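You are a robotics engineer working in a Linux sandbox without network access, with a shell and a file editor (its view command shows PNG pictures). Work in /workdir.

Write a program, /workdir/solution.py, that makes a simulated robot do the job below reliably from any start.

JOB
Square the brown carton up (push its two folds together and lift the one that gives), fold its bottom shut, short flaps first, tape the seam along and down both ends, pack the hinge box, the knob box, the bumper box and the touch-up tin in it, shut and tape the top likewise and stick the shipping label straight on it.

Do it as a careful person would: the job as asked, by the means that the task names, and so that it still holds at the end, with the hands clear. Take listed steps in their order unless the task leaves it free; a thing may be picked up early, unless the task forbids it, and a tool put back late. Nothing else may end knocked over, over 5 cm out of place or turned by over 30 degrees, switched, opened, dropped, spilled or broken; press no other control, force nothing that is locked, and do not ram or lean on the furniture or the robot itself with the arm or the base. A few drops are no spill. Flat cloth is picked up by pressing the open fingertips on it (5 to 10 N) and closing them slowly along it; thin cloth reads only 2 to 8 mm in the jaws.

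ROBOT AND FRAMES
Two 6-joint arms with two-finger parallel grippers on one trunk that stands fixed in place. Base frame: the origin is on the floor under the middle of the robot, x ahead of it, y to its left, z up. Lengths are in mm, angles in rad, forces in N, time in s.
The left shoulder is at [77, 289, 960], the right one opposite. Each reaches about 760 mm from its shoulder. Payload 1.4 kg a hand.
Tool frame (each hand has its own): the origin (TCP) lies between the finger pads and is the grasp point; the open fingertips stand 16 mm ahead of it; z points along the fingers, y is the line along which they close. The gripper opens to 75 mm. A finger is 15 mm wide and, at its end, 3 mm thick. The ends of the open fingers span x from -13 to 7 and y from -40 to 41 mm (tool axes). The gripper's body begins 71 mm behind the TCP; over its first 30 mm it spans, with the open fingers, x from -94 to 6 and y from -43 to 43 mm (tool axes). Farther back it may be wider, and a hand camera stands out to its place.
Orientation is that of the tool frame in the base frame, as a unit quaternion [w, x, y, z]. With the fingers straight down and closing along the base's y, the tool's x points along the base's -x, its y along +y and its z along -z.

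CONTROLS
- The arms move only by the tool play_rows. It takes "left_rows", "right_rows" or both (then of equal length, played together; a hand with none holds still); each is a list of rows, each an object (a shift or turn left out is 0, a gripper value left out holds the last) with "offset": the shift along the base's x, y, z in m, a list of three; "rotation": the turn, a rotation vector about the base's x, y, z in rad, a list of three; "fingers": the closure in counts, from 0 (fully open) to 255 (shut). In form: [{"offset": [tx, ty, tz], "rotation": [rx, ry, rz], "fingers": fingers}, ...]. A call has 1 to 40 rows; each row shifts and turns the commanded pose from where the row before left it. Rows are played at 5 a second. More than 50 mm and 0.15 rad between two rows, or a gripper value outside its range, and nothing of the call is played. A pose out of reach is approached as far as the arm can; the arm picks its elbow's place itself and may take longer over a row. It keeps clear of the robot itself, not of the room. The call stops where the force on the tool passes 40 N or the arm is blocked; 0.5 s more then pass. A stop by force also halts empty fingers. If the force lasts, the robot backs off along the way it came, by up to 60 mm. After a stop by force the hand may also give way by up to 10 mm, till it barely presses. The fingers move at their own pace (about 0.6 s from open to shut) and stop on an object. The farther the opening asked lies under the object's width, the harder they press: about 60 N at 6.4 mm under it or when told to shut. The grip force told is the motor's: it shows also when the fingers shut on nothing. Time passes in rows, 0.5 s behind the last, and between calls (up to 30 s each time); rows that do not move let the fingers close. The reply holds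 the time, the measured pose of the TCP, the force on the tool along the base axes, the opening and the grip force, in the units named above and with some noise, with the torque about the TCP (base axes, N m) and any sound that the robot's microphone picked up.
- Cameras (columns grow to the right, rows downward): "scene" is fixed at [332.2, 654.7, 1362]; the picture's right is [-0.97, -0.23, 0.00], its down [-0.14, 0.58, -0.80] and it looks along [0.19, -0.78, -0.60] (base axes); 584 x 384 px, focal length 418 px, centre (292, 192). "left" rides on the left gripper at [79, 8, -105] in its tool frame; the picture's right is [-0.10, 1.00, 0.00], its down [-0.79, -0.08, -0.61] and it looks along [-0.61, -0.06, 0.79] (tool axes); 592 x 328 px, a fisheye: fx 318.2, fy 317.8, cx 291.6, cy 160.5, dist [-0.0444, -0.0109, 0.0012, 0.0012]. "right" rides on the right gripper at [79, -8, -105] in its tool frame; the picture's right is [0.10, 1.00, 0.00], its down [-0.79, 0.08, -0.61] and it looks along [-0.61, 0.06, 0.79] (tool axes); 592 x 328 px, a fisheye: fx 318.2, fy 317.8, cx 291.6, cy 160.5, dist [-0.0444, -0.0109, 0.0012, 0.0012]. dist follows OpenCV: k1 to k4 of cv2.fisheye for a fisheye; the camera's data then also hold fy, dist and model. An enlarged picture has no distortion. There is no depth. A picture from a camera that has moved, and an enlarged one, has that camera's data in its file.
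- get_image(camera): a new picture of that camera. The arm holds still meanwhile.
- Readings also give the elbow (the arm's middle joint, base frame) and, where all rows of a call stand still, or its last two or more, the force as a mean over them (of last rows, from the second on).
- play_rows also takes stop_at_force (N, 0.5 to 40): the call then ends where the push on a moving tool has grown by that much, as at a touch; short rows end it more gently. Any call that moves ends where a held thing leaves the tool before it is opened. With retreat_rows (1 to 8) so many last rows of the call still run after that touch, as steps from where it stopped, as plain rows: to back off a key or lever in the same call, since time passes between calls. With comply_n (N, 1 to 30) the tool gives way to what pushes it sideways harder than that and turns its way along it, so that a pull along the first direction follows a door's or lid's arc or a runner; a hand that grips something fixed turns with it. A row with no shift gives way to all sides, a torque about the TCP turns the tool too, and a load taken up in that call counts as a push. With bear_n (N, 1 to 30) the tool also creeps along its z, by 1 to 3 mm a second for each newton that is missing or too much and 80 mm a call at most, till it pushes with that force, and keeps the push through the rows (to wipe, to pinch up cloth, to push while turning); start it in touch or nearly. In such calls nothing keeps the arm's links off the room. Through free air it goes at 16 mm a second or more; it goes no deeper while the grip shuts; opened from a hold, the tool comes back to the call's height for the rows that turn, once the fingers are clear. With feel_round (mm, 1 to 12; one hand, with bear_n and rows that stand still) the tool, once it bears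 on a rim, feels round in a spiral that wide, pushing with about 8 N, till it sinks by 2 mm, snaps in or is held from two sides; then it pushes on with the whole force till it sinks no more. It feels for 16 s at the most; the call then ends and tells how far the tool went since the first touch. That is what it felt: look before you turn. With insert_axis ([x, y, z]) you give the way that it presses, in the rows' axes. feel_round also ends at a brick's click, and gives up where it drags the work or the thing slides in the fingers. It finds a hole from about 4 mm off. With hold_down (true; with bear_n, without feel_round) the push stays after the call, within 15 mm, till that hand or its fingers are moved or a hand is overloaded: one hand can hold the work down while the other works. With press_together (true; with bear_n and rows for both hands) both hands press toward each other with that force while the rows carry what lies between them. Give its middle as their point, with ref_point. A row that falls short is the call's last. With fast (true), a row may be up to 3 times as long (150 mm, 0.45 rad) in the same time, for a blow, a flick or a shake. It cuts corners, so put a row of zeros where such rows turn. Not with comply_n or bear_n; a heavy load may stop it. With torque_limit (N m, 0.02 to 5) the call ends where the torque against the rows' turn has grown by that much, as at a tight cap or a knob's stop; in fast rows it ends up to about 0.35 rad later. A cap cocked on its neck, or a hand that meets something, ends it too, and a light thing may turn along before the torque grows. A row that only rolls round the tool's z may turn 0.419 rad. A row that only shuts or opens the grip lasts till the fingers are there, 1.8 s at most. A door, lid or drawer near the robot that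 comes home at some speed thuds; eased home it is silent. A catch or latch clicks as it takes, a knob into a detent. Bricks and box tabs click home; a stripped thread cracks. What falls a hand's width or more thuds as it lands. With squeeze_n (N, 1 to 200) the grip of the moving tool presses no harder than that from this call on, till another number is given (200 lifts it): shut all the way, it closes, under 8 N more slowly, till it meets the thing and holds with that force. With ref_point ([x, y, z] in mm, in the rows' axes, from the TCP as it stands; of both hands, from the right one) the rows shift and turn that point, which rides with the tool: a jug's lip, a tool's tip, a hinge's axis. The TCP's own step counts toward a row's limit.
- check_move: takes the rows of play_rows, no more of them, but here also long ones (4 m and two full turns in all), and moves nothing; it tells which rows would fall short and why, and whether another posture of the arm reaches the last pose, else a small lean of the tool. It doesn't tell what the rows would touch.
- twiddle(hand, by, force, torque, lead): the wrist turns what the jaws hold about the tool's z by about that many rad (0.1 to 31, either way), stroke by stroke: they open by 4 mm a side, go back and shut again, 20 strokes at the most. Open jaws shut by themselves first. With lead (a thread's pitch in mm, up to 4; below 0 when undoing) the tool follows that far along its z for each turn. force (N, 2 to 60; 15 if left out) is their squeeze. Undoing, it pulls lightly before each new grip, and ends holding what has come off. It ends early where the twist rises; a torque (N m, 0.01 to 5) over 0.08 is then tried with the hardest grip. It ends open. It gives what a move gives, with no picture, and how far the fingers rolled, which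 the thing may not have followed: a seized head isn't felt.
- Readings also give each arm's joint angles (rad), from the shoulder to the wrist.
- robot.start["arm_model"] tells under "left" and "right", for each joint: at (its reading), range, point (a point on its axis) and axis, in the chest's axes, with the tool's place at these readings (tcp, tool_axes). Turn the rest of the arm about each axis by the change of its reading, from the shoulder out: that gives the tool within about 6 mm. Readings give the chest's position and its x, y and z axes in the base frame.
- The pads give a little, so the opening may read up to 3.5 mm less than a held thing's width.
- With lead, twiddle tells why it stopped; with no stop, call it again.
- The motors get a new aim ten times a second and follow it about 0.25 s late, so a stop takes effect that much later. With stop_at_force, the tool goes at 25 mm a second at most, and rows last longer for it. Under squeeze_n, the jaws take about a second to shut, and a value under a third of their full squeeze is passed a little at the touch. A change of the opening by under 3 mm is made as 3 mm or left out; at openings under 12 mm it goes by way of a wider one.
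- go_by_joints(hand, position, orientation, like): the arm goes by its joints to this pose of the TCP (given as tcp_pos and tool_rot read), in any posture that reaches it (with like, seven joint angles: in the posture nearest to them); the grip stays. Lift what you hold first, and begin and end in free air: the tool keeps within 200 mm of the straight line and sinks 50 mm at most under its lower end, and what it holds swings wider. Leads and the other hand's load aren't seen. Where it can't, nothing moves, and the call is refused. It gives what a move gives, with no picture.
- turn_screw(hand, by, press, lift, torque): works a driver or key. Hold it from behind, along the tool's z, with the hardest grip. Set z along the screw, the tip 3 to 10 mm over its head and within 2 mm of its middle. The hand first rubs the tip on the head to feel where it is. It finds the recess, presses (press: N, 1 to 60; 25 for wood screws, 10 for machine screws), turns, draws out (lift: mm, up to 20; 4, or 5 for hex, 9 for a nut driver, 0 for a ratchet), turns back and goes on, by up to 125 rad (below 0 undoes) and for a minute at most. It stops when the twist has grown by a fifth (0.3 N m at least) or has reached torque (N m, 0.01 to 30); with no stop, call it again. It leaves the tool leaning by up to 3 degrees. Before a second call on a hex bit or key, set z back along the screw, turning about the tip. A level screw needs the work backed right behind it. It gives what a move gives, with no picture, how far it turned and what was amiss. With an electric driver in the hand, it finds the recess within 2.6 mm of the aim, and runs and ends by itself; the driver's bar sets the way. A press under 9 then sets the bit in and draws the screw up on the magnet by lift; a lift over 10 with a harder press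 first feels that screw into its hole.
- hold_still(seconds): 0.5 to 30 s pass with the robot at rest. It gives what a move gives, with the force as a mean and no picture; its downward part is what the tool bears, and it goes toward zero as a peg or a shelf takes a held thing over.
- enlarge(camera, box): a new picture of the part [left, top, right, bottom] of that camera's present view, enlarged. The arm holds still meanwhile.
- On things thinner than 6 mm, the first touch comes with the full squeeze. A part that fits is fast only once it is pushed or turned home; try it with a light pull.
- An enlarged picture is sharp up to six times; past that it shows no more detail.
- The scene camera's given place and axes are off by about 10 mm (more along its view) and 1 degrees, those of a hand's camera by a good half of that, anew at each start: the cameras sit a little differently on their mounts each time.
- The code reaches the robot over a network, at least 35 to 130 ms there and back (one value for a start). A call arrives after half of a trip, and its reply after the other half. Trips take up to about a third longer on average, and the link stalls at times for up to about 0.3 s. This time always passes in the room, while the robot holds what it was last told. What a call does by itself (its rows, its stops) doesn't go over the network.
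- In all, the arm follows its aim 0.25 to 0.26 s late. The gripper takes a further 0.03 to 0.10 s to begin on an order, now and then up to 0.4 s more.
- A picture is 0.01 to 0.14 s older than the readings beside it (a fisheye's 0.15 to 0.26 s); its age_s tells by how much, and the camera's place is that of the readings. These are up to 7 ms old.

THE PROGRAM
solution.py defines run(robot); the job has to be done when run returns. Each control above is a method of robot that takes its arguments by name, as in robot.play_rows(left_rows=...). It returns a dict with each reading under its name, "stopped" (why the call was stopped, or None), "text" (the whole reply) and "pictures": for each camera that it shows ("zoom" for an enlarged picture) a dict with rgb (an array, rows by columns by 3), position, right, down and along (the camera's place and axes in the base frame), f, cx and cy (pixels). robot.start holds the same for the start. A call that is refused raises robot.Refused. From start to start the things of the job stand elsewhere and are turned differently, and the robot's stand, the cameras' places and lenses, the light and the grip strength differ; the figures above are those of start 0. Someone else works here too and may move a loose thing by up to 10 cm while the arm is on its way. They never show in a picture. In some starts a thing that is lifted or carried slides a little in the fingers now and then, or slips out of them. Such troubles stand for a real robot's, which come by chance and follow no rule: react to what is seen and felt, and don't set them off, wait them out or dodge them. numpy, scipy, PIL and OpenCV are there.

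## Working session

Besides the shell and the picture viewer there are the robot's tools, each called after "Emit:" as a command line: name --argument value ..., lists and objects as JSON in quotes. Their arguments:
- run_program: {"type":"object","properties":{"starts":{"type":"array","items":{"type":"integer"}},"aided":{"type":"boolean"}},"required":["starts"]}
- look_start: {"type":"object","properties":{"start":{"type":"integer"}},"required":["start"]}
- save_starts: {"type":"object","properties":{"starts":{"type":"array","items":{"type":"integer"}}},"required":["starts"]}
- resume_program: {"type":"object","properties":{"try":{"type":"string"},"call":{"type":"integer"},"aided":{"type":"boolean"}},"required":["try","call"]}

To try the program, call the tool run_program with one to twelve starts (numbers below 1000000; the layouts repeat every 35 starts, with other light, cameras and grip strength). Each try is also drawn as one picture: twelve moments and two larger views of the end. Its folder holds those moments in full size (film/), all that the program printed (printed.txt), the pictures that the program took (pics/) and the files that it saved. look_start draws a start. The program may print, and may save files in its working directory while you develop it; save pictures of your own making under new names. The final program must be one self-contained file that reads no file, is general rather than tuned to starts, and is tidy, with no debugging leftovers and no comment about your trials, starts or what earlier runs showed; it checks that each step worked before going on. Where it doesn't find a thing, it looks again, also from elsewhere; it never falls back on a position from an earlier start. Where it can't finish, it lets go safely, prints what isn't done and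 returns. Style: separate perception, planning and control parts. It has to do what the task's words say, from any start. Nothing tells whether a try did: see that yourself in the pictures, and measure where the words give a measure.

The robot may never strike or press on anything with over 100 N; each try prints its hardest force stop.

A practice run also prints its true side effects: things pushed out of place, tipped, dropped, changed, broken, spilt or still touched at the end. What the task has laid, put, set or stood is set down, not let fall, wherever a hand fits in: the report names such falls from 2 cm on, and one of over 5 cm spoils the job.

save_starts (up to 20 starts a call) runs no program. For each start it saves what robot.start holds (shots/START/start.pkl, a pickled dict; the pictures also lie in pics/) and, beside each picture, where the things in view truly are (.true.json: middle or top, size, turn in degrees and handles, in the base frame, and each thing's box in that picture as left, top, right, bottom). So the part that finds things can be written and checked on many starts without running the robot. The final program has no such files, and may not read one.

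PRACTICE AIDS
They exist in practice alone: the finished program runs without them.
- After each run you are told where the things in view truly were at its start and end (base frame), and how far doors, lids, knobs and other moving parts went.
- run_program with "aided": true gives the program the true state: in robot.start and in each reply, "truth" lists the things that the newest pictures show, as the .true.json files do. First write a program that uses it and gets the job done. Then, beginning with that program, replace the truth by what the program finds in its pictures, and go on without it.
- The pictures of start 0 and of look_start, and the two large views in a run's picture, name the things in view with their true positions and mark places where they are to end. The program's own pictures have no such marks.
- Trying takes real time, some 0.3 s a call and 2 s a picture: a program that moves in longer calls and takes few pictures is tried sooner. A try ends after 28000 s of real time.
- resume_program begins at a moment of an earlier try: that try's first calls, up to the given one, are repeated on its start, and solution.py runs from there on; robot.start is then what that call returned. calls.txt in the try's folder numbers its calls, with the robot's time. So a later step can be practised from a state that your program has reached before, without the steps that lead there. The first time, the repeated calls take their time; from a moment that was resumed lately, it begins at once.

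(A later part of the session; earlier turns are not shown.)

```bash
cd /workdir && cat src/00_base.py src/10_arm.py src/20_things.py
```

```text
"""Erect, tape, pack, close and label a carton with two soft arms."""
import copy
import functools
import itertools

import cv2
import numpy as np
from scipy import ndimage
from scipy.spatial.distance import cdist
from scipy.spatial.transform import Rotation, Slerp

# ----------------------------------------------------------------------------
# Geometry
# ----------------------------------------------------------------------------

EX, EY, EZ = np.eye(3)


class Failure(Exception):
    """A step did not work and could not be put right."""


def vec(*values):
    return np.array(values, float)


def unit(v):
    v = np.asarray(v, float)
    return v / np.linalg.norm(v)


def cross(a, b):
    return a[..., [1, 2, 0]] * b[..., [2, 0, 1]] - a[..., [2, 0, 1]] * b[..., [1, 2, 0]]


def turn(rotvec):
    return cv2.Rodrigues(np.array(rotvec, float))[0]


def turn_vector(matrix):
    return Rotation.from_matrix(matrix).as_rotvec()


def rx(degrees):
    return turn(EX * np.radians(degrees))


def ry(degrees):
    return turn(EY * np.radians(degrees))


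def rz(degrees):
    return turn(EZ * np.radians(degrees))


def sind(degrees):
    return np.sin(np.radians(degrees))


def cosd(degrees):
    return np.cos(np.radians(degrees))


def wrap(degrees, period=360.0):
    return (degrees + period / 2) % period - period / 2


class Pose:
    """A rigid frame: origin p (mm) and axes R (columns)."""

    def __init__(self, p=(0, 0, 0), R=None):
        self.p = np.array(p, float)
        self.R = np.eye(3) if R is None else np.array(R, float)

    def __matmul__(self, other):
        return Pose(self.p + self.R @ other.p, self.R @ other.R)

    def __call__(self, points):
        return np.asarray(points, float) @ self.R.T + self.p

    def inverse(self):
        return Pose(-self.R.T @ self.p, self.R.T)

    def shifted(self, offset):
        return Pose(self.p + offset, self.R)

    def blend(self, other, t):
        return Pose(self.p + t * (other.p - self.p), turn(t * turn_vector(other.R @ self.R.T)) @ self.R)

    def gap(self, other):
        """Distance (mm) and angle (rad) to another frame."""
        return np.linalg.norm(other.p - self.p), np.linalg.norm(turn_vector(other.R @ self.R.T))

    @property
    def yaw(self):
        return np.degrees(np.arctan2(self.R[1, 0], self.R[0, 0]))


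def axes(z, y):
    """Tool axes with the fingers along z, closing as nearly as may be along y."""
    z = unit(z)
    y = unit(np.asarray(y, float) - z * np.dot(y, z))
    return np.column_stack([cross(y, z), y, z])


# ----------------------------------------------------------------------------
# Model of the arms
# ----------------------------------------------------------------------------

SIDE = {"left": 1, "right": -1}
OTHER = {"left": "right", "right": "left"}
DOWN = axes(-EZ, EY)
TIP = 16.0
UPPER_ARM, FOREARM, FOREARM_BEND, WRIST, HAND, HAND_OFFSET = 264.0, 252.2, 0.2402, 74.0, 166.3, 44.1
JOINT_RANGE = np.array([[-2.58, 3.02], [-1.536, 2.059], [0.035, 3.054],
                        [-1.536, 1.536], [0.035, 3.107], [-2.059, 2.059]])
JOINT_STIFFNESS = vec(80, 80, 80, 11, 11, 11)
JOINT_LAG = vec(8.3, 10, 10, 20, 17, 13) / 1000
JOINT_LAG_PER_NM = vec(0, 2, 2, 0, 0, 0) / 1000
GEAR_GIVE = vec(2.5, 0.8, 1.3, 5, 7, 6) / 1000
GEAR_PLAY = vec(1.2, 0, 0, 1.2, 1.2, 0.5) / 1000
FINGER_CORNERS = np.array([(6.5, -39.3, 15.5), (6.5, 39.3, 15.5)])


def at_tip(point, R):
    """The tool pose that has the fingertips' middle at a point."""
    return Pose(np.asarray(point, float) - TIP * R[:, 2], R)


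def arm_chain(hand, q):
    """Tool pose, and a point and the axis of each joint, at the joint angles q."""
    side = SIDE[hand]
    out = vec(np.cos(q[0]), -side * np.sin(q[0]), 0)
    across = vec(-out[1], out[0], 0)

    def along(angle):
        return np.sin(angle) * out + np.cos(angle) * EZ

    pitch, swing, roll = q[1] + q[2] + q[3], side * (q[4] - np.pi / 2), -side * q[5]
    z = np.cos(swing) * along(pitch) + np.sin(swing) * across
    x0 = along(pitch + np.pi / 2)
    y0 = np.cos(swing) * across - np.sin(swing) * along(pitch)
    x, y = np.cos(roll) * x0 + np.sin(roll) * y0, np.cos(roll) * y0 - np.sin(roll) * x0
    foot = vec(60, 300 * side, 960)
    shoulder = foot + 20 * out
    elbow = shoulder + UPPER_ARM * along(q[1])
    wrist = elbow + FOREARM * along(q[1] + q[2] - FOREARM_BEND)
    knuckle = wrist + WRIST * along(pitch)
    tool = Pose(knuckle + HAND * z + HAND_OFFSET * x, np.column_stack([x, y, z]))
    return (tool, np.array([foot, shoulder, elbow, wrist, knuckle, knuckle]),
            np.array([-side * EZ, across, across, across, -side * x0, -side * z]))


def arm_joints(hand, tool):
    """Joint angles for a tool pose, and their margin (rad) to the limits; below 0 it is out of reach."""
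    side, z = SIDE[hand], tool.R[:, 2]
    knuckle = tool.p - HAND * z - HAND_OFFSET * tool.R[:, 0] - vec(60, 300 * side, 960)
    heading = np.arctan2(knuckle[1], knuckle[0])
    out = vec(np.cos(heading), np.sin(heading), 0)
    across = vec(-out[1], out[0], 0)
    pitch = np.arctan2(z @ out, z[2]) % (2 * np.pi)
    swing = np.arcsin(np.clip(z @ across, -1, 1))
    reach, height = knuckle @ out - WRIST * np.sin(pitch) - 20, knuckle[2] - WRIST * np.cos(pitch)
    span = np.hypot(reach, height)
    bend = np.arccos(np.clip((span ** 2 - UPPER_ARM ** 2 - FOREARM ** 2) / (2 * UPPER_ARM * FOREARM), -1, 1))
    lean = np.arctan2(reach, height) - np.arctan2(FOREARM * np.sin(bend), UPPER_ARM + FOREARM * np.cos(bend))
    x0 = np.cos(pitch) * out - np.sin(pitch) * EZ
    roll = np.arctan2(-x0 @ tool.R[:, 1], x0 @ tool.R[:, 0])
    q = vec(-side * heading, lean, bend + FOREARM_BEND, pitch - lean - bend - FOREARM_BEND,
            np.pi / 2 + side * swing, -side * roll)
    margin = min((q - JOINT_RANGE[:, 0]).min(), (JOINT_RANGE[:, 1] - q).min(), (UPPER_ARM + FOREARM - span) / 150)
    return q, margin


def joint_torques(hand, q, point, force):
    """Torques (N m) with which the joints exert a force at a point given in the tool frame."""
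    tool, points, joint_axes = arm_chain(hand, q)
    return cross(joint_axes, tool(point) - points) @ force / 1000


def weight_torques(hand, q):
    """Torques (N m) that the arm's own weight puts on the joints."""
    tool, points, joint_axes = arm_chain(hand, q)
    masses = ((1, 1.47, (points[1] + points[2]) / 2), (2, 0.98, (points[2] + points[3]) / 2),
              (3, 0.47, 0.2 * points[3] + 0.8 * points[4] + 55 * SIDE[hand] * joint_axes[4]),
              (4, 0.4, points[4]), (5, 0.7, tool((-34, 0, -86))))
    torques = np.zeros(6)
    for link, mass, centre in masses:
        torques[:link + 1] -= 9.81e-3 * mass * cross(joint_axes, centre - points)[:link + 1, 2]
    return torques


def camera_mount(hand):
    """The hand camera's place in the tool frame, as designed."""
    return Pose(R=rz(5.7 * SIDE[hand])) @ Pose((79.7, 0, -105.1), axes((-0.612, 0, 0.791), (-0.791, 0, -0.612)))


class Build:
    """How one arm differs from its design: its joints' zeros, its seat and its camera's mount."""

    USUAL = np.r_[0, 0.011, -0.005, np.zeros(7), -0.02, np.zeros(7)]
    SPREAD = np.r_[[0.015] * 3, [0.035] * 3, 7, 4, 4, 0.006, 0.008, 0.003, [5] * 3, [0.012] * 3]

    def __init__(self, hand, errors=USUAL):
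        self.hand, self.errors = hand, errors
        foot = vec(60, 300 * SIDE[hand], 960)
        self.seat = Pose(foot + errors[6:9], turn(errors[9:12])) @ Pose(-foot)
        self.mount = camera_mount(hand) @ Pose(errors[12:15], turn(errors[15:18]))

    def twist(self, torques):
        """How far the joints stand from their readings while they bear these torques."""
        return self.errors[:6] + GEAR_GIVE * torques + GEAR_PLAY * np.tanh(torques / 0.03)

    def tool(self, q, torques):
        return self.seat @ arm_chain(self.hand, q + self.twist(torques))[0]

    def joints(self, tool):
        return arm_joints(self.hand, self.seat.inverse() @ tool)


def spheres_along(start, end, radius, count):
    return np.column_stack([np.linspace(start, end, count), np.linspace(*np.broadcast_to(radius, 2), count)])


def placed(pose, spheres):
    return np.column_stack([pose(spheres[:, :3]), spheres[:, 3]])


@functools.lru_cache(None)
def hand_spheres(width):
    """The gripper's bulk in the tool frame, as rows of x, y, z and radius."""
    parts = [spheres_along((-44, 0, -112), (-44, 0, -170), 33, 3), spheres_along((0, 0, -125), (70, 0, -122), 8, 5),
             [(90, 0, -118, 21)]]
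    for side in (-1, 1):
        y = side * width / 2
        parts += [spheres_along((-1, y, 9), (-9, y + side * 6, -62), (7, 15), 5),
                  spheres_along((-14, y, -10), (-68, y + side * 6, -66), (8, 15), 5),
                  spheres_along((-10, side * 28, -86), (-78, side * 28, -86), 18, 4),
                  [(-44 + side * 34, 0, -86, 18)]]
    return np.vstack(parts)


def arm_spheres(hand, q, width, held=()):
    """The bulk of a whole arm in the base frame, with that of a thing held in the tool frame."""
    tool, (_, shoulder, elbow, wrist, knuckle, _), joint_axes = arm_chain(hand, q)
    motor = SIDE[hand] * joint_axes[4]
    crook = elbow + 60 * cross(unit(wrist - elbow), joint_axes[1])
    return np.vstack([placed(tool, np.vstack([hand_spheres(round(width)), *held])),
                      spheres_along(knuckle + 40 * motor, knuckle + 70 * motor, 34, 2),
                      spheres_along(wrist, knuckle + 50 * motor, (42, 34), 3), spheres_along(crook, wrist, 36, 7),
                      spheres_along(shoulder, elbow, 48, 6)])


def sphere_gaps(spheres, others):
    """Distance from each sphere to the nearest of some others."""
    return (cdist(spheres[:, :3], others[:, :3]) - others[:, 3]).min(1) - spheres[:, 3]


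def box_gaps(spheres, boxes):
    """Distance from each sphere to the nearest box; a box is the pose of its middle and its size."""
    middles, turns, sizes = map(np.array, zip(*[(pose.p, pose.R, size) for pose, size in boxes]))
    x, y, z = (np.abs((spheres[:, :3] - middles[:, None]) @ turns) - sizes[:, None] / 2).T
    outside = np.sqrt(np.maximum(x, 0) ** 2 + np.maximum(y, 0) ** 2 + np.maximum(z, 0) ** 2)
    return (outside + np.minimum(np.maximum(np.maximum(x, y), z), 0)).min(1) - spheres[:, 3]


# ----------------------------------------------------------------------------
# Models of the things
# ----------------------------------------------------------------------------

TABLE = 740.0
LENGTH, WIDTH, WALL, FLAP, CARD = 240.0, 170.0, 101.4, 86.0, 3.7
SLOT = 3.5
FLAT = 2.1
FAR, LEFT, NEAR, RIGHT = range(4)
GOODS = {"hinge box": ("blue", (85, 52, 45)), "knob box": ("green", (75, 52, 50)),
         "bumper box": ("yellow", (70, 45, 28)), "touch-up tin": ("red", (54, 54, 36))}


def block(pose, size):
    """A box as a solid: its middle, followed by the half edges that span it."""
    return np.vstack([pose.p, (pose.R * np.asarray(size) / 2).T])


def drum(pose, radius, height):
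    """A cylinder about the pose's z as a solid."""
    angles = np.arange(10) * np.pi / 10
    edges = radius * np.pi / 20 * np.column_stack([np.cos(angles), np.sin(angles), 0 * angles])
    return np.vstack([pose.p, np.vstack([edges, EZ * height / 2]) @ pose.R.T])


def carton_panels(pose, corner=90.0, bottom=(0, 0, 0, 0), top=(0, 0, 0, 0)):
    """Pose and size of the four walls, then the bottom and the top flaps; long and short ones alternate.

    The carton's x runs along its long walls and its z from bottom to top; corner is the angle at the two folds.
    """
    short = vec(cosd(corner), sind(corner), 0)
    walls, flaps = [], {-1: [], 1: []}
    for index, (middle, along) in enumerate(((-short * WIDTH / 2, EX), (EX * LENGTH / 2, short),
                                             (short * WIDTH / 2, -EX), (-EX * LENGTH / 2, -short))):
        span, height = (WIDTH, WALL - 2 * CARD) if index % 2 else (LENGTH, WALL)
        inward = vec(-along[1], along[0], 0)
        middle = middle - inward * CARD / 2
        walls.append((pose @ Pose(middle, np.column_stack([along, inward, EZ])), (span, CARD, height)))
        for end, angle in ((-1, bottom[index]), (1, top[index])):
            up = cosd(angle) * EZ + end * sind(angle) * inward
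            normal = cosd(angle) * inward - end * sind(angle) * EZ
            flap = Pose(middle + end * (EZ * height + up * FLAP) / 2, np.column_stack([along, normal, up]))
            flaps[end].append((pose @ flap, (span - 2 * SLOT, CARD, FLAP)))
    return walls + flaps[-1] + flaps[1]


class Carton:
    """The carton's pose and the angles (degrees) of its corners and of the flaps at its lower and upper end."""

    def __init__(self, pose, corner=90.0, lower=(0, 0, 0, 0), upper=(0, 0, 0, 0)):
        self.pose, self.corner, self.lower, self.upper = pose, corner, vec(*lower), vec(*upper)

    def panels(self):
        return carton_panels(self.pose, self.corner, self.lower, self.upper)

    def moved(self, pose):
        return Carton(pose, self.corner, self.lower, self.upper)

    def folded(self, angles):
        return Carton(self.pose, self.corner, self.lower, [angles.get(k, self.upper[k]) for k in range(4)])

    def on_flap(self, flap, radius, along):
        """A point on an upper flap's outer face, and the way in which it folds."""
        pose = self.panels[8 + flap][0]
        return pose((along, -CARD / 2, radius - FLAP / 2)), pose.R[:, 1]


def lying_carton(x, y, yaw, corner):
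    """Pose of a carton that lies on a long wall with that wall's middle at x, y and its own x at a yaw."""
    R = rz(yaw) @ rx(90)
    return Pose(vec(x, y, TABLE + CARD) + R @ vec(cosd(corner), sind(corner), 0) * WIDTH / 2, R)
```

```bash
cd /workdir && cat src/40_plan.py src/50_control.py src/60_job.py src/65_flaps.py
```

```text
# ----------------------------------------------------------------------------
# Planning: free ways for an arm
# ----------------------------------------------------------------------------

FIXTURES = [(Pose((650, 0, TABLE - 100)), (950, 3000, 200)), (Pose((0, 0, 775)), (240, 900, 200))]


def clearances(spheres, other, obstacles):
    """Distance from each of an arm's spheres to the other arm, the obstacles and the fixtures."""
    return np.minimum(sphere_gaps(spheres, other), box_gaps(spheres, obstacles + FIXTURES))


def ease(arm, pose, other, obstacles):
    """How much room a tool pose leaves to joint limits and obstacles: 1 is plenty, below 0 is too little."""
    q, margin = arm.build.joints(pose)
    spheres = arm.spheres_at(q)
    distance = np.linalg.norm(spheres[:, :3] - pose(arm.contact), axis=1)
    far = distance > 22
    room = clearances(spheres[far], other, obstacles) / np.minimum(20, distance[far] / 6)
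    return min(1, margin / 0.25, room.min())


def climb(score, size, step):
    """The numbers near zero with the best score that a random search finds."""
    random = np.random.default_rng(0)
    best = np.zeros(size)
    most = score(best)
    for stride in np.geomspace(step, step / 12, 70 * size):
        if most > 0.95:
            break
        trial = best * random.choice((1, 1, 0.9)) + stride * random.normal(size=size) * random.random()
        value = score(trial)
        if value > most:
            best, most = trial, value
    return best, most


def leaned(arm, stages):
    """The aims of stages (aim, other arm, obstacles), turned about the contact as little as gives the arm room."""
    def poses(turns):
        blend = np.linspace(turns[:3], turns[-3:], len(stages))
        return [Pose(aim.pose(arm.contact), turn(rotvec) @ aim.pose.R) @ Pose(-arm.contact)
                for rotvec, (aim, *_) in zip(blend, stages)]

    def score(turns):
        eases = [ease(arm, pose, *stage[1:]) for pose, stage in zip(poses(turns), stages)]
        return 0.7 * min(eases) + 0.3 * np.mean(eases) - 0.7 * np.linalg.norm(turns) ** 2

    turns, _ = climb(score, 3 * min(2, len(stages)), 0.4)
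    log("  LEAN", arm.hand, np.degrees(turns), [round(float(ease(arm, pose, *stage[1:])), 1) for pose, stage in zip(poses(turns), stages)])
    return [Aim(pose, aim.force, aim.fingers) for pose, (aim, *_) in zip(poses(turns), stages)]


def find_way(arm, other, obstacles, start, goal):
    """Closely spaced joint angles from start to goal that keep an arm clear of all else."""
    def room(q):
        return clearances(arm.spheres_at(q), other, obstacles).min()

    def between(a, b, step):
        return np.linspace(a, b, int(np.abs((b - a) * (1, 1, 1, 0.6, 0.5, 0.4)).max() / step) + 2)

    def free(a, b):
        return all(room(q) > min(25, *(gap + 25 * np.abs(q - end).max() for end, gap in ends))
                   for q in random.permutation(between(a, b, 0.06)))

    random = np.random.default_rng(0)
    ends = [(q, room(q) - 4) for q in (start, goal)]
    low, high = JOINT_RANGE[:, 0] + (0.1, 0.1, 0.5, 0.1, 0.25, 0.1), JOINT_RANGE[:, 1] - (0.1, 0.1, 0.1, 0.1, 0.25, 0.1)
    for attempt in range(600):
        scatter = random.normal(size=(2, 6)) * min(0.7, attempt / 120)
        lift = vec(0, -1, -0.3, 0.5, 0, 0) * min(0.6, attempt / 15)
        stops = np.clip(np.linspace(start, goal, 9)[[1, 7]] + lift + scatter, low, high)
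        legs = [start, *stops, goal] if attempt else [start, goal]
        if all(free(a, b) for a, b in zip(legs, legs[1:])):
            return np.vstack([[start]] + [between(a, b, 0.03)[1:] for a, b in zip(legs, legs[1:])])
    raise Failure(f"there is no free way for the {arm.hand} arm")


# ----------------------------------------------------------------------------
# Control
# ----------------------------------------------------------------------------

class Aim:
    """Where a tool is to be, with what force it is to push there, and how its fingers are to stand."""

    def __init__(self, pose, force=(0, 0, 0), fingers=None):
        self.pose, self.force, self.fingers = pose, np.array(force, float), fingers

    def blend(self, other, t):
        return Aim(self.pose.blend(other.pose, t), self.force + t * (other.force - self.force), other.fingers)


class Arm:
    """One arm's readings and command, which leads the aim by the joints' friction and give."""

    def __init__(self, hand, reply):
        self.hand = hand
        self.build = Build(hand)
        self.contact = vec(0, 0, TIP)
        self.load = (vec(0, 0, 0), 0.0)
        self.held = ()
        self.read(reply)
        self.restart()

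    def read(self, reply):
        w, x, y, z = reply[self.hand + "_tool_rot"]
        self.reading = Pose(reply[self.hand + "_tcp_pos"], Rotation.from_quat([x, y, z, w]).as_matrix())
        self.q = arm_joints(self.hand, self.reading)[0]
        self.width = reply[self.hand + "_width"]
        self.force = np.array(reply[self.hand + "_ft_force"], float)

    def restart(self):
        """Go on from where the arm is, as the robot does at the start and after a stop."""
        self.command, self.sense, self.trim = self.reading, np.zeros(6), np.zeros(6)
        self.aim = Aim(self.pose)

    def rebuild(self, errors):
        before = self.pose
        self.build = Build(self.hand, errors)
        self.aim = Aim(self.pose @ before.inverse() @ self.aim.pose)

    @property
    def torques(self):
        """What the gears bear (N m)."""
        return weight_torques(self.hand, self.q) - JOINT_STIFFNESS * (arm_joints(self.hand, self.command)[0] - self.q)

    @property
    def pose(self):
        return self.build.tool(self.q, self.torques)

    @property
    def push(self):
        """The force (N) at the contact, judged by how far the joints trail their command."""
        friction = self.sense * (JOINT_LAG + JOINT_LAG_PER_NM * np.abs(self.torques))
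        effort = JOINT_STIFFNESS * (arm_joints(self.hand, self.command)[0] - self.q - friction)
        effort -= joint_torques(self.hand, self.q, self.load[0], self.load[1] * EZ)
        levers = joint_torques(self.hand, self.q, self.contact, np.eye(3))
        doubt = JOINT_STIFFNESS * JOINT_LAG
        return np.linalg.lstsq(levers / doubt[:, None], effort / doubt, rcond=None)[0]

    @property
    def tip(self):
        return self.pose((0, 0, TIP))

    @property
    def spheres(self):
        return self.spheres_at(self.build.joints(self.pose)[0])

    def spheres_at(self, q):
        return placed(self.build.seat, arm_spheres(self.hand, q, self.width, self.held))

    def joints_for(self, pose):
        q, margin = self.build.joints(pose)
        if margin < -0.05:
            raise Failure(f"the {self.hand} hand cannot reach {pose.p.round()}")
        return q

    def command_for(self, aim):
        """Advance to the next aim and give the pose to command for it."""
        q = self.joints_for(aim.pose)
        self.sense = np.clip(self.sense + (q - self.build.joints(self.aim.pose)[0]) / 0.003, -1, 1)
        self.aim = aim
        weight = weight_torques(self.hand, q)
        effort = (joint_torques(self.hand, q, self.contact, aim.force)
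                  + joint_torques(self.hand, q, self.load[0], self.load[1] * EZ))
        lead = self.sense * (JOINT_LAG + JOINT_LAG_PER_NM * np.abs(effort - weight)) + effort / JOINT_STIFFNESS
        q = q + lead + self.trim - self.build.twist(weight - JOINT_STIFFNESS * lead)
        q = np.clip(q, JOINT_RANGE[:, 0] + 0.03, JOINT_RANGE[:, 1] - 0.03)
        q[2] = max(q[2], FOREARM_BEND + 0.2)
        return arm_chain(self.hand, q)[0]

    def correct(self):
        """Lead the joints on by what they still lack."""
        lack = self.build.joints(self.aim.pose)[0] - self.build.joints(self.pose)[0]
        self.trim = np.clip(self.trim + 0.9 * lack * (self.sense == np.sign(lack)), -0.03, 0.03)
        self.sense = np.where(np.abs(lack) > 0.002, np.sign(lack), self.sense)


class Hands:
    """Moves both arms along aims."""

    def __init__(self, robot):
        self.robot = robot
        self.arms = {hand: Arm(hand, robot.start) for hand in SIDE}
        self.left, self.right = self.arms["left"], self.arms["right"]

    def __getitem__(self, hand):
        return self.arms[hand]

    def move(self, speed=180.0, rest=0, options=None, **paths):
        """Take each named hand through its aims (or poses) at a speed in mm/s; paths run in step."""
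        paths = {hand: [a if isinstance(a, Aim) else Aim(a) for a in (path if isinstance(path, list) else [path])]
                 for hand, path in paths.items()}
        rows = {hand: [] for hand in paths}
        last = {hand: self[hand].aim for hand in paths}
        for index in range(max(map(len, paths.values()))):
            goals = {hand: path[min(index, len(path) - 1)] for hand, path in paths.items()}
            count = 1
            for hand, goal in goals.items():
                distance, angle = last[hand].pose.gap(goal.pose)
                push = np.linalg.norm(goal.force - last[hand].force)
                count = max(count, 5 * max(distance, 250 * angle, 3 * push) / speed, angle / 0.135)
            count = int(np.ceil(count - 1e-6))
            for hand, goal in goals.items():
                rows[hand] += [last[hand].blend(goal, (k + 1) / count) for k in range(count)]
            last = goals
        return self.play({hand: aims + [aims[-1]] * rest for hand, aims in rows.items()}, options or {})

    def play(self, aims, options):
        """Play one aim a row; False if the robot stopped on the way."""
        rows = {hand: [] for hand in aims}
        for together in zip(*aims.values()):
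            commands = {hand: self[hand].command_for(aim) for hand, aim in zip(aims, together)}
            gaps = np.array([self[hand].command.gap(command) for hand, command in commands.items()])
            parts = int(max(1, np.ceil((gaps / (49.0, 0.149)).max())))
            for (hand, command), aim in zip(commands.items(), together):
                arm = self[hand]
                row = {"offset": ((command.p - arm.command.p) / parts / 1000).tolist(),
                       "rotation": (turn_vector(command.R @ arm.command.R.T) / parts).tolist()}
                if aim.fingers is not None:
                    row["fingers"] = int(np.clip(round(255 * (1 - aim.fingers / 75)), 0, 255))
                rows[hand] += [row] * parts
                arm.command = command
        for first in range(0, len(next(iter(rows.values()))), 40):
            reply = self.robot.play_rows(**{hand + "_rows": r[first:first + 40] for hand, r in rows.items()}, **options)
            for arm in self.arms.values():
                arm.read(reply)
            if reply["stopped"]:
                for arm in self.arms.values():
                    arm.restart()
                return False
        return True

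    def wait(self, seconds):
        reply = self.robot.hold_still(seconds=seconds)
        for arm in self.arms.values():
            arm.read(reply)

    def settle(self, *hands, within=1.5):
        """Bring free hands to their aims more exactly."""
        self.wait(0.5)
        for _ in range(3):
            off = [hand for hand in hands if np.linalg.norm(
                self[hand].pose(self[hand].contact) - self[hand].aim.pose(self[hand].contact)) > within]
            if not off:
                return
            for hand in off:
                self[hand].correct()
            self.play({hand: [self[hand].aim] * 2 for hand in off}, {})

    def travel(self, hand, goal, obstacles, fingers=None, speed=230.0):
        """Take a hand to a pose along a way that keeps clear of the obstacles and the other arm."""
        arm = self[hand]
        way = find_way(arm, self[OTHER[hand]].spheres, obstacles,
                       arm.build.joints(arm.aim.pose)[0], arm.joints_for(goal))
        poses = [arm.build.seat @ arm_chain(hand, q)[0] for q in way]
        steps = [max(np.multiply(a.gap(b), (1, 340))) for a, b in zip(poses, poses[1:])]
        along = np.cumsum([0] + steps)
        marks = np.interp(np.linspace(0, along[-1], int(along[-1] * 5 / speed) + 2), along, range(len(poses)))[1:-1]
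        path = [poses[int(mark)].blend(poses[int(mark) + 1], mark % 1) for mark in marks] + [goal]
        arm.trim = np.zeros(6)
        if not self.play({hand: [Aim(pose, fingers=fingers) for pose in path + [goal]]}, {}):
            raise Failure(f"the {hand} arm met something on its way")

    def grip(self, squeeze=200.0, **widths):
        """Set the opening (mm) of the named hands."""
        aims = {hand: [Aim(self[hand].aim.pose, self[hand].aim.force, width)] * 3 for hand, width in widths.items()}
        return self.play(aims, {"squeeze_n": squeeze})


# ----------------------------------------------------------------------------
# The job
# ----------------------------------------------------------------------------

SURVEY = {"left": [(0.6, 0.34, 1.73, 1.25, 1.26, 0.25), (-0.47, 0.4, 2.34, 0.97, 0.55, 1.07),
                   (0.35, -0.03, 1.05, 1.14, 1.19, 1.76), (0.6, -0.22, 2.32, 0.59, 2.11, -0.25),
                   (0.47, 0.46, 1.67, 1.36, 2.2, -1.28), (0.33, 0.17, 2.08, 0.23, 1.17, -1.85),
                   (-0.16, 0.32, 1.7, 1.14, 1.34, -1.42), (-0.36, 0.01, 1.32, 1.27, 1.83, -1.03)],
          "right": [(-0.16, -0.13, 2.57, 0.03, 0.38, 1.82), (0.46, 1.12, 0.93, 1.39, 0.45, 1.79),
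                    (-0.35, 0.34, 2.4, 1.16, 0.47, 0.67), (0.78, 0.45, 1.67, 1.12, 1.83, 0.46),
                    (0.58, -0.11, 1.57, 0.72, 2.22, -0.9), (0.8, 0.5, 1.77, 0.78, 2.04, -1.66),
                    (0.12, 0.32, 1.92, 0.57, 0.86, -1.27), (-0.32, 0.71, 1.41, 1.21, 0.6, -1.81)]}
REST = {"left": (-0.35, -0.25, 1.75, 1.3, 1.4, -0.3), "right": (-0.1, -0.25, 1.75, 1.3, 1.5, -0.1)}


class Job:
    """What the steps share: the hands, the eyes and where the things are."""

    def __init__(self, robot):
        self.hands = Hands(robot)
        self.eyes = Eyes(robot, self.hands)
        self.obstacles = {"things": (Pose((600, 0, TABLE)), (900, 1500, 170)),
                          "leaflet": (Pose((760, 250, 900), ry(20)), (150, 700, 500))}
        self.place = self.carton = None

    def boxes(self, carton=None):
        carton = carton or self.carton
        return list(self.obstacles.values()) + (carton.panels if carton else [])

    def travel(self, hand, goal, fingers=None, **options):
        self.hands.travel(hand, goal, self.boxes(), fingers, **options)

    def take_posture(self, hand, q):
        self.travel(hand, self.hands[hand].build.seat @ arm_chain(hand, q)[0], 75)

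    def rest(self, hand):
        self.take_posture(hand, REST[hand])


def survey(job):
    """Look at the flat carton from many postures, to learn where it is and how the arms are built."""
    views = []
    job.rest("right")
    for hand in SIDE:
        for q in SURVEY[hand] + [REST[hand]]:
            job.take_posture(hand, q)
            views.append(job.eyes.look(hand))
    place = guess_flat_carton(views)
    if place is None:
        raise Failure("no flat carton is to be seen")
    job.place, errors, misfit = calibrate(views, place)
    for hand in SIDE:
        job.hands[hand].rebuild(errors[hand])
    for view in views:
        build = job.hands[view.camera].build
        view.pose = build.tool(*view.posture) @ build.mount
    log("CAL", job.place, misfit, *[(e / Build.SPREAD) for e in errors.values()])
    return views


def fold_aims(job, hand, flap, angles, radius, along, leans, torque, partner=None):
    """Aims that take a closed fingertip round with an upper flap; leans are the tool's axes at some of the angles."""
    arm, other = job.hands[hand], job.hands[OTHER[hand]]
    stages = []
    for index, angle in enumerate(angles):
        carton = job.carton.folded({flap: max(angle, job.carton.upper[flap])})
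        point, way = job.carton.folded({flap: angle}).on_flap(flap, radius, along)
        R = Slerp(list(leans), Rotation.from_matrix(list(leans.values())))(np.clip(angle, min(leans), max(leans)))
        push = way * 1000 * torque / radius * np.clip((angle - job.carton.upper[flap]) / 20, 0, 1)
        aim = Aim(Pose(point, R.as_matrix()) @ Pose(-arm.contact), push)
        spheres = other.spheres_at(other.joints_for(partner[index].pose)) if partner else other.spheres
        stages.append((aim, spheres, job.boxes(carton)))
    return leaned(arm, stages)


def slack(aims):
    return [Aim(aim.pose) for aim in aims]
```

```bash
cd /workdir && cat exp/dev.py exp/tp.py; echo ------; cat exp/e24.py | tail -80; echo -----; cat exp/e22.py
```

```text
# ---- development harness
import pickle, time, json, os, traceback
np.set_printoptions(linewidth=250,suppress=True,precision=1)
DRY=False
class Proxy:
    def __init__(s,robot,n0=0): s._r=robot; s.n=n0; s.start=robot.start; s.Refused=robot.Refused; s.last=robot.start; s.T={}; s._t(robot.start)
    def _t(s,r):
        s.now={t['name'].replace('brown carton ',''):t for t in r.get('truth',[])}; s.T.update(s.now)
    def __getattr__(s,k):
        f=getattr(s._r,k)
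        def g(**kw):
            r=f(**kw); s.n+=1; s._t(r)
            if 'time_s' in r: s.last=r
            if r['stopped']: log('  STOP',s.n,r['stopped'])
            for l in r['text'].split('\n'):
                if k=='play_rows' and not l.startswith(('time_s','left_','right_','chest','left joints','right joints','stops so')): log('  TEXT',s.n,l)
            if k!='play_rows' and r.get('pictures'): s.pic=r['pictures']
            return r
        return g
_lf=[]; _S={}
def log(*a):
    if not _lf: _lf.append(open('log.txt','w'))
    print(*a,file=_lf[0],flush=True)
def abbr(n): return ''.join(w[0] for w in n.split()).upper()
def tline(T):
    c=T.get('brown carton')
    return ' '.join(f"{abbr(n)}={t['now']:.0f}" for n,t in sorted(T.items(),key=lambda x:x[0].split()[::-1]) if 'now' in t)+(f" C={c['centre']} yaw {c['yaw']} tilt {c['tilt']}" if c else '')
def TL(tag=''): log(f"  T#{_S['robot'].n}",tag,tline(_S['robot'].now))
class _P(pickle.Pickler):
    def persistent_id(s,o): return 'robot' if type(o) is Proxy else None
class _U(pickle.Unpickler):
    def persistent_load(s,i): return _S['robot']
    def find_class(s,m,n): return globals()[n] if n in globals() and not m.startswith(('numpy','scipy')) else super().find_class(m,n)
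def save(tag=None):
    r=_S['robot']
    with open(f'st/{r.n}.pkl','wb') as f: _P(f).dump((_S['job'],r.T))
    if tag: log(f"== {tag} at call {r.n} t{r.last['time_s']}")
_play=Hands.play
def play(self,aims,options):
    ok=_play(self,aims,options); r=self.robot
    for h in aims:
        a=self[h]; log(f"#{r.n} t{r.last['time_s']} {h[0]} aim",a.aim.pose(a.contact),'err',a.pose(a.contact)-a.aim.pose(a.contact),np.degrees(turn_vector(a.pose.R@a.aim.pose.R.T)),'P',a.push,'w',a.width)
    save(); return ok
Hands.play=play
_look=Eyes.look
def look(self,*a,**k):
    v=_look(self,*a,**k); r=self.robot; p=dict(r.pic.get('zoom') if v.camera not in r.pic else r.pic[v.camera]); p['rgb']=cv2.imencode('.png',p['rgb'])[1]
    pickle.dump((p,v.camera,v.pose.p,v.pose.R,v.posture,cv2.imencode('.png',v.hidden)[1],r.now),open(f'st/v{r.n:04d}.pkl','wb')); v.n=r.n; save(); return v
Eyes.look=look
def snap(cam='scene',tag=''):
    robot=_S['robot']; r=robot.get_image(camera=cam); TL(tag)
    cv2.imwrite(f'st/{robot.n:03d}_{cam}_{tag}.png',r['pictures'][cam]['rgb'][...,::-1]); return robot.now
def zoomat(P,rad=200,tag=''):
    robot=_S['robot']; pic=robot.start['pictures']['scene']
    d=np.array(P,float)-pic['position']; z=d@pic['along']; u,v=pic['cx']+pic['f']*(d@pic['right'])/z,pic['cy']+pic['f']*(d@pic['down'])/z; s=rad*pic['f']/z
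    r=robot.enlarge(camera='scene',box=[int(max(0,u-s*1.52)),int(max(0,v-s)),int(min(584,u+s*1.52)),int(min(384,v+s))]); TL(tag)
    cv2.imwrite(f'st/{robot.n:03d}_z_{tag}.png',r['pictures']['zoom']['rgb'][...,::-1]); return robot.now
def setup(robot):
    import sys,types
    if __name__ not in sys.modules or not hasattr(sys.modules[__name__],'Arm'):
        m=sys.modules.setdefault(__name__,types.ModuleType(__name__)); m.__dict__.update({k:v for k,v in globals().items() if isinstance(v,type)})
    os.makedirs('st',exist_ok=True)
    robot=_S['robot']=Proxy(robot,RESUME[1] if RESUME else 0); job=Job(robot)
    if RESUME:
        n=RESUME[1]
        while not os.path.exists(f'/workdir/runs/{RESUME[0]}/st/{n}.pkl'): n-=1; assert n>0
        old,T=_U(open(f'/workdir/runs/{RESUME[0]}/st/{n}.pkl','rb')).load(); robot.T={**T,**robot.T}
        for o,w in [(old,job),(old.eyes,job.eyes),(old.hands,job.hands)]+[(old.hands[h],job.hands[h]) for h in SIDE]:
            for k,v in w.__dict__.items(): o.__dict__.setdefault(k,v)
        job=old
        robot.start['pictures']['scene']=pickle.load(open(f'/workdir/runs/{RESUME[0]}/st/scene.pkl','rb'))
    pickle.dump(robot.start['pictures']['scene'],open('st/scene.pkl','wb')); _S['job']=job
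    return robot,job
def run(robot):
    robot,job=setup(robot)
    try: main(robot,job,job.hands)
    except Exception: log('ERROR',traceback.format_exc()[-700:]); DRY and print(traceback.format_exc()[-700:])
def handzoom(hand,P,rad,tag=''):
    robot=_S['robot']; v=_S['job'].eyes.look(hand); u,w=v.project(P)[0]; s=rad*318/np.linalg.norm(np.array(P)-v.pose.p); rgb=v.rgb
    box=[int(max(0,u-s*1.5)),int(max(0,w-s)),int(min(592,u+s*1.5)),int(min(328,w+s))]
    if box[2]-box[0]>20 and box[3]-box[1]>20: rgb=robot.enlarge(camera=hand,box=box)['pictures']['zoom']['rgb']
    cv2.imwrite(f'st/{robot.n:03d}_{hand}z_{tag}.png',rgb[...,::-1])
def gl():
    t=_S['robot'].now.get('red tape gun')
    if t: log('   gun',t['centre'],t['yaw'],t['tilt'],t['handles'])
def gauge():
    job=_S['job']
    if not hasattr(job,'gauge'): job.gauge=Pose((419.85,163.57,0),rz(-88.84))@Pose((425,155,0),rz(-90)).inverse()
    return job.gauge
def true_carton(look=True):
    """frame with +z toward the designated bottom"""
    r=_S['robot']
    if look and not DRY: r.get_image(camera='scene')
    T=r.T if DRY else r.now; th=next((T[n]['now'] for n in ('left wall','right wall') if n in T),None) or 180-T['back wall']['now']
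    P=carton_panels(Pose(),th); a=[];b=[]
    for i,n in enumerate(('front','right','back','left')):
        w='brown carton' if i==0 else n+' wall'
        if w in T: a.append(P[i][0].p); b.append(T[w]['centre'])
        for e,s in (('bottom',1),('top',-1)):
            if f'{n} {e} flap' in T and not DRY: a.append(P[i][0].p+s*EZ*P[i][1][2]/2); b.append(T[f'{n} {e} flap']['pivot'])
    a=np.array(a); b=np.array(b); R=Rotation.align_vectors(b-b.mean(0),a-a.mean(0))[0].as_matrix()
    C=gauge()@Pose(b.mean(0)-R@a.mean(0),R); log('  C',C.p,'x',C.R[:,0]*100,'z',C.R[:,2]*100,tline(T)); return C
ROL=vec(141,-50,0)
def gun_at(P,d,psi):
    gx=-(cosd(psi)*d+sind(psi)*EZ); gy=-sind(psi)*d+cosd(psi)*EZ
    R=np.column_stack([gx,gy,np.cross(gx,gy)]); return Pose(P-R@ROL,R)
def true_gun():
    r=_S['robot']; r.get_image(camera='scene'); t=r.T['red tape gun']; gl(); return gauge()@Pose(t['centre'],rz(t['yaw']))
def tape_env(robot,job,H):
    global Z,upd,T,B,d,TOP,G,hold,side
    Z=lambda t='': zoomat([430,10,900],190,t)
    def upd(up=None):
        C=true_carton(); up=job.carton.upper if up is None else up
        if not (DRY and job.carton): job.carton=Carton(Pose(C.p,rz(C.yaw+180+1)),upper=up)
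    T=Pose((-55,-16,-3),rz(180)@DOWN); B=job.carton.pose; d=B.R[:,0]; TOP=B@Pose((0,0,52.55))
    H.left.contact=T.inverse()(ROL); H.left.held=(placed(T.inverse(),np.vstack([spheres_along((-145,-16,0),(-35,-16,0),18,5),[(32,7,0,58),(141,-50,16,14),(141,-50,-16,14),(100,-25,0,30)]])),)
    def G(s,h,psi,fs=0,fh=0): return Aim(gun_at(TOP((s,0,h)),d,psi)@T,fs*d+fh*EZ)
    H.right.contact=vec(6,0,16)
    def hold(up,f=0,fs=0,s=20): return Aim(TOP@Pose((s,0,up),rz(45)@ry(-45)@DOWN)@Pose(-H.right.contact),fs*d-f*EZ)
    def side(up,f=0,fs=0,s=-20): return Aim(TOP@Pose((s,-50,up),rz(45)@ry(-45)@DOWN)@Pose(-H.right.contact),fs*d-f*EZ,0)
------
def tape_env(robot,job,H):
    global Z,upd,T,B,d,TOP,G,hold,side
    Z=lambda t='': zoomat([430,10,900],190,t)
    def upd(up=None):
        C=true_carton(); up=job.carton.upper if up is None else up
        if not (DRY and job.carton): job.carton=Carton(Pose(C.p,rz(C.yaw+180+1)),upper=up)
    T=Pose((-55,-16,-3),rz(180)@DOWN); B=job.carton.pose; d=B.R[:,0]; TOP=B@Pose((0,0,52.55))
    H.left.contact=T.inverse()(ROL); H.left.held=(placed(T.inverse(),np.vstack([spheres_along((-145,-16,0),(-35,-16,0),18,5),[(32,7,0,58),(141,-50,16,14),(141,-50,-16,14),(100,-25,0,30)]])),)
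    def G(s,h,psi,fs=0,fh=0): return Aim(gun_at(TOP((s,0,h)),d,psi)@T,fs*d+fh*EZ)
    H.right.contact=vec(6,0,16)
    def hold(up,f=0,fs=0,s=20): return Aim(TOP@Pose((s,0,up),rz(45)@ry(-45)@DOWN)@Pose(-H.right.contact),fs*d-f*EZ)
    def side(up,f=0,fs=0,s=-20): return Aim(TOP@Pose((s,-50,up),rz(45)@ry(-45)@DOWN)@Pose(-H.right.contact),fs*d-f*EZ,0)
def main(robot,job,H):
    tape_env(robot,job,H)
    job.travel('left',G(-165,-45,92).pose); H.settle('left')
    job.travel('right',hold(70).pose,75); H.settle('right',within=3); H.move(right=[hold(45),hold(0,13),hold(0,15)],speed=50,rest=1); Z(); save('held')
    H.move(left=G(-139,-45,92),speed=50); H.settle('left'); TL()
    H.move(left=G(-135.7,-45,92,5),right=hold(0,15,-4),speed=30,rest=2); TL()
    H.move(left=G(-135.7,-25,92,5,1),speed=30,rest=2); TL()
    H.move(left=G(-135.7,-4,90,5,1),speed=30,rest=2); Z()
    H.move(left=[G(-122-13.7*cosd(a),-2+13.7*sind(a),88,5*cosd(a)+2*sind(a),cosd(a)-7*sind(a)) for a in (0,30,60,90)],right=hold(0,15,-2),speed=30,rest=2); TL()
    H.move(left=G(-60,12,85,2,-8),speed=40,rest=2); Z(); save('begun')
    H.move(right=[hold(0),hold(20),side(20)],left=G(-60,12,85,0,-10),speed=70,rest=2); TL(); H.move(right=[side(0),side(0,14)],speed=50); Z(); snap('right'); save('side')
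    H.move(left=G(30,12,65,2,-8),speed=50,rest=2); Z()
    H.move(left=G(120,12,42,2,-8),speed=50,rest=2); Z(); save('along')
    H.move(left=[G(122+13.7*sind(a),-2+13.7*cosd(a),42,2*cosd(a)-5*sind(a),-7*cosd(a)-2*sind(a)) for a in (0,30,60,90)],speed=30,rest=2); TL()
    H.move(left=G(135.7,-60,42,-5,-2),speed=30,rest=2); Z(); save('down')
    H.move(left=G(139,-60,62,-6,-2),speed=30,rest=2); Z()
    H.move(left=G(175,-60,62),speed=30,rest=2); Z(); save('off')
-----
def main(robot,job,H):
    Z=lambda t='': zoomat([430,10,900],190,t)
    def upd(up=None):
        C=true_carton(); up=job.carton.upper if up is None else up
        if not (DRY and job.carton): job.carton=Carton(Pose(C.p,rz(C.yaw+180)),upper=up)
    Q=rz(job.carton.pose.yaw)
    for h in SIDE: H[h].contact=vec(3,0,16)
    an=[-15,0,20,40,60,75,90]
    A=fold_aims(job,'left',NEAR,an,68,0,{0:Q@rx(-50)@DOWN,90:Q@rx(-35)@DOWN},0.45)
    F=fold_aims(job,'right',FAR,an,68,0,{0:Q@rx(30)@ry(-38)@DOWN,90:Q@rx(25)@ry(-25)@DOWN},0.45,A)
    job.travel('left',A[0].pose,0); job.travel('right',F[0].pose,0); H.settle('left','right',within=3)
    H.move(left=A[1:4],right=F[1:4],speed=90); TL(); H.move(left=A[4:]+[Aim(A[-1].pose,(0,0,-8))],right=F[4:]+[Aim(F[-1].pose,(0,0,-8))],speed=90,rest=1); Z()
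    H.wait(8); save('two')
    if not DRY and robot.T['back bottom flap']['now']<70: return
    H.move(left=slack(A[:2:-1]),right=slack(F[:2:-1]),speed=90); H.move(**{h:H[h].aim.pose.shifted(Q@vec(0,s*35,15)) for h,s in SIDE.items()})
    job.carton=job.carton.folded({NEAR:54,FAR:54}); upd(); Z(); save('creased')
    job.rest('right')
    G=true_gun(); N=Pose((-75,-16,-3),DOWN)
    job.travel('left',(G@N).shifted((0,0,90)),60); H.settle('left'); H.move(left=G@N,speed=80); H.grip(left=0); H.left.load=(N.inverse()([10,0,0]),4.0)
    G2=Pose((330,450,769),rz(-55))@Pose((50,16,0))
    H.move(left=[(G.blend(G2,t)@N).shifted((0,0,25)) for t in np.linspace(0,1,5)],speed=100)
    H.move(left=G2@N,speed=50); H.left.load=(vec(0,0,0),0); H.grip(left=60); H.move(left=(G2@N).shifted((0,0,90)))
    G=G2 if DRY else true_gun(); save('parked')
    T=Pose((-55,-16,-3),rz(180)@DOWN)
    job.travel('left',(G@T).shifted((0,0,90)),60); H.settle('left'); H.move(left=G@T,speed=80); H.settle('left'); H.grip(left=0); H.left.load=(T.inverse()([10,0,0]),4.0)
    H.move(left=(G@T).shifted((0,0,130)),speed=100); H.settle('left'); true_gun(); save('gun')
```

```bash
cd /workdir && cat dry.py; ./mk e24 039_start8 197; ls runs/039_start8/st/*.png; ls runs/039_start8
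```

```text
#!/usr/bin/env python3
"""Kinematic dry run of solution.py against a fake robot."""
import os,sys,pickle,runpy,re,glob,shutil,numpy as np
from scipy.spatial.transform import Rotation as Ro
shutil.rmtree('/tmp/dry',ignore_errors=True); os.makedirs('/tmp/dry'); os.chdir('/tmp/dry')
G=runpy.run_path('/workdir/solution.py'); G=G['run'].__globals__; S=G['_S']
class Fake:
    class Refused(Exception): pass
    def __init__(s):
        s.start=pickle.load(open('/workdir/shots/8/start.pkl','rb')); s.start['text']=''; s.start['stopped']=None; import json; s.rows=0
        if not G['RESUME']: s.start['truth']=sum([json.load(open(f))['things'] for f in glob.glob('/workdir/shots/8/pics/*.true.json')],[])
    def __getattr__(s,k):
        def f(**kw):
            r=dict(s.start); r['pictures']=dict(r['pictures'],zoom=r['pictures']['scene'])
            s.rows+=max(len(kw.get('left_rows',[])),len(kw.get('right_rows',[])))
            for h,a in S['job'].hands.arms.items():
                q=a.build.joints(a.aim.pose)[0]; p=G['arm_chain'](h,q-a.build.twist(G['weight_torques'](h,q)))[0]
                r[h+'_tcp_pos']=p.p; r[h+'_tool_rot']=np.roll(Ro.from_matrix(p.R).as_quat(),1); r[h+'_width']=a.width if a.aim.fingers is None else a.aim.fingers
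            return r
        return f
G['DRY']=True; worst={}
def j(self,pose):
    q,m=self.build.joints(pose); k=(S['robot'].n+1,self.hand)
    if m<0.08 and m<worst.get(k,(9,))[0]: worst[k]=(m,q,pose.p)
    return q
G['Arm'].joints_for=j
gaps={}
cf=G['Arm'].command_for
def c(self,aim):
    r=cf(self,aim); H=S['job'].hands
    sp=[G['placed'](a.build.seat,G['arm_spheres'](a.hand,a.build.joints(a.aim.pose)[0],a.width,a.held)) for a in H.arms.values()]
    g=G['sphere_gaps'](*sp).min(); k=S['robot'].n+1
    if g<10: gaps[k]=min(g,gaps.get(k,99))
    return r
G['Arm'].command_for=c
f=Fake(); G['run'](f)
for k,(m,q,p) in worst.items(): print('TIGHT',k,round(m,2),' '.join('%.2f'%x for x in q),p.round())
os.system('grep LEAN log.txt | cut -c1-150')
print('GAPS',{k:round(g) for k,g in gaps.items()})
print('dry ok, rows',f.rows)
GAPS {205: -12, 207: -13, 209: -9, 210: -9, 211: -9, 212: -8, 213: -16, 214: -16, 216: -15, 217: -8, 219: -15, 220: -7, 223: -37, 225: 9}
dry ok, rows 212
runs/039_start8/st/162_z_.png
runs/039_start8/st/167_z_.png
calls.txt
film
film.png
log.txt
pics
printed.txt
solution.py
st
```

View /workdir/start0/pics/000_scene.png

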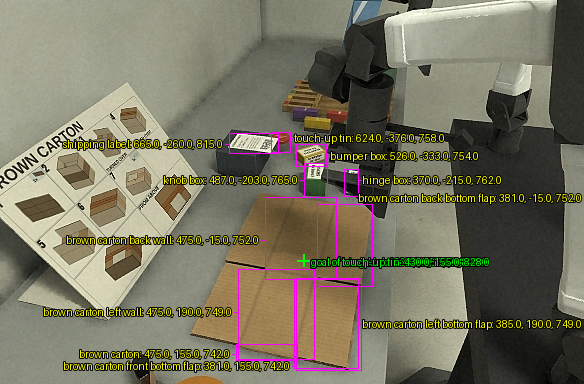

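```bash
cd /workdir && cat exp/m.py; cat exp/s7.py; cat exp/e23.py
```

```text
import glob
for f in sorted(glob.glob('/workdir/src/[0-8]*.py')): exec(open(f).read())
np.set_printoptions(linewidth=200,suppress=True,precision=2)
import json,pickle,sys
def truths(k): return {t['name']:t for f in glob.glob(f'/workdir/shots/{k}/pics/*.true.json') for t in json.load(open(f))['things']}
def flat_truth(T):
    t=T.get('brown carton inside') 
    if t: return np.r_[vec(*t['top'][:2])+45*vec(-sind(t['yaw']),cosd(t['yaw'])),t['yaw']]
    t=T['brown carton left wall']; yaw=np.degrees(np.arctan2(-t['axis'][1],-t['axis'][0]))-90
    return np.r_[vec(*t['centre'][:2])+35*vec(cosd(yaw),sind(yaw)),yaw]
def loadview(f):
    p,cam,P,R,post,hid,T=pickle.load(open(f,'rb')); p['rgb']=cv2.imdecode(p['rgb'],1); v=View(p,cam); v.pose=Pose(P,R); v.posture=post; v.hidden=cv2.imdecode(hid,0); v.T=T; v.n=int(f[-8:-4]); return v
def loadviews(run,a=0,b=9999): return [loadview(f) for f in sorted(glob.glob(f'/workdir/runs/{run}/st/v*.pkl')) if a<=int(f[-8:-4])<=b]
log=print
class _U(pickle.Unpickler):
    def persistent_load(s,i): return None
    def find_class(s,m,n): return globals()[n] if n in globals() and not m.startswith(('numpy','scipy')) else super().find_class(m,n)
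def loadjob(run,n): return _U(open(f'/workdir/runs/{run}/st/{n}.pkl','rb')).load()
exec(open('/workdir/exp/m.py').read())
# two-hand clamp, yaw from 90 to az
def tool(B,s,pitch,lean,roll,up): return B@Pose((0,s*123.7,up),ry(pitch)@rz(s*lean)@rx(-90*s)@DOWN@rz(s*roll))@Pose((-4,0,-16))
print(tool(Pose(),1,115,27,0,0).R)
for z,up in ((880,10),(797,30)):
  for x,y,az in ((400,30,35),(430,30,45),(530,30,55)):
    for h,s in SIDE.items():
        res=[]
        for pitch in range(0,181,15):
          for lean in (27,40):
            for roll in (0,):
                m=min(arm_joints(h,tool(Pose((x,y,z),rz(a-90)),s,pitch,lean,roll,up))[1] for a in (90,(90+az)/2,az))
                res.append((round(float(m),2),pitch,lean))
        print(z,x,az,h,sorted(res)[::-1][:5])
def main(robot,job,H):
    Z=lambda t='': zoomat([430,10,900],190,t)
    def upd(up=None):
        C=true_carton(); up=job.carton.upper if up is None else up
        if not (DRY and job.carton): job.carton=Carton(Pose(C.p,rz(C.yaw+180)),upper=up)
    Q=rz(job.carton.pose.yaw)
    for h in SIDE: H[h].contact=vec(3,0,16)
    an=[-15,0,20,40,60,75,90]
    A=fold_aims(job,'left',NEAR,an,62,0,{0:Q@rx(-50)@DOWN,90:Q@rx(-35)@DOWN},0.17)
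    F=fold_aims(job,'right',FAR,an,62,0,{0:Q@rx(30)@ry(-38)@DOWN,90:Q@rx(25)@ry(-25)@DOWN},0.17,A)
    for k in range(1,len(an)):
        for t in ((1,) if k in (1,5,6) else (.33,.67,1)):
            H.move(left=A[k-1].blend(A[k],t),right=F[k-1].blend(F[k],t),speed=90,rest=2); TL()
    Z()
    H.wait(8); save('two')
    if not DRY and robot.T['back bottom flap']['now']<70: return
    H.move(left=slack(A[:2:-1]),right=slack(F[:2:-1]),speed=90); H.move(**{h:H[h].aim.pose.shifted(Q@vec(0,s*35,15)) for h,s in SIDE.items()})
    job.carton=job.carton.folded({NEAR:54,FAR:54}); upd(); Z(); save('creased')
    job.rest('right')
    G=true_gun(); N=Pose((-75,-16,-3),DOWN)
    job.travel('left',(G@N).shifted((0,0,90)),60); H.settle('left'); H.move(left=G@N,speed=80); H.grip(left=0); H.left.load=(N.inverse()([10,0,0]),4.0)
    G2=Pose((330,450,769),rz(-55))@Pose((50,16,0))
    H.move(left=[(G.blend(G2,t)@N).shifted((0,0,25)) for t in np.linspace(0,1,5)],speed=100)
    H.move(left=G2@N,speed=50); H.left.load=(vec(0,0,0),0); H.grip(left=60); H.move(left=(G2@N).shifted((0,0,90)))
    G=G2 if DRY else true_gun(); save('parked')
    T=Pose((-55,-16,-3),rz(180)@DOWN)
    job.travel('left',(G@T).shifted((0,0,90)),60); H.settle('left'); H.move(left=G@T,speed=80); H.settle('left'); H.grip(left=0); H.left.load=(T.inverse()([10,0,0]),4.0)
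    H.move(left=(G@T).shifted((0,0,130)),speed=100); H.settle('left'); true_gun(); save('gun')
```

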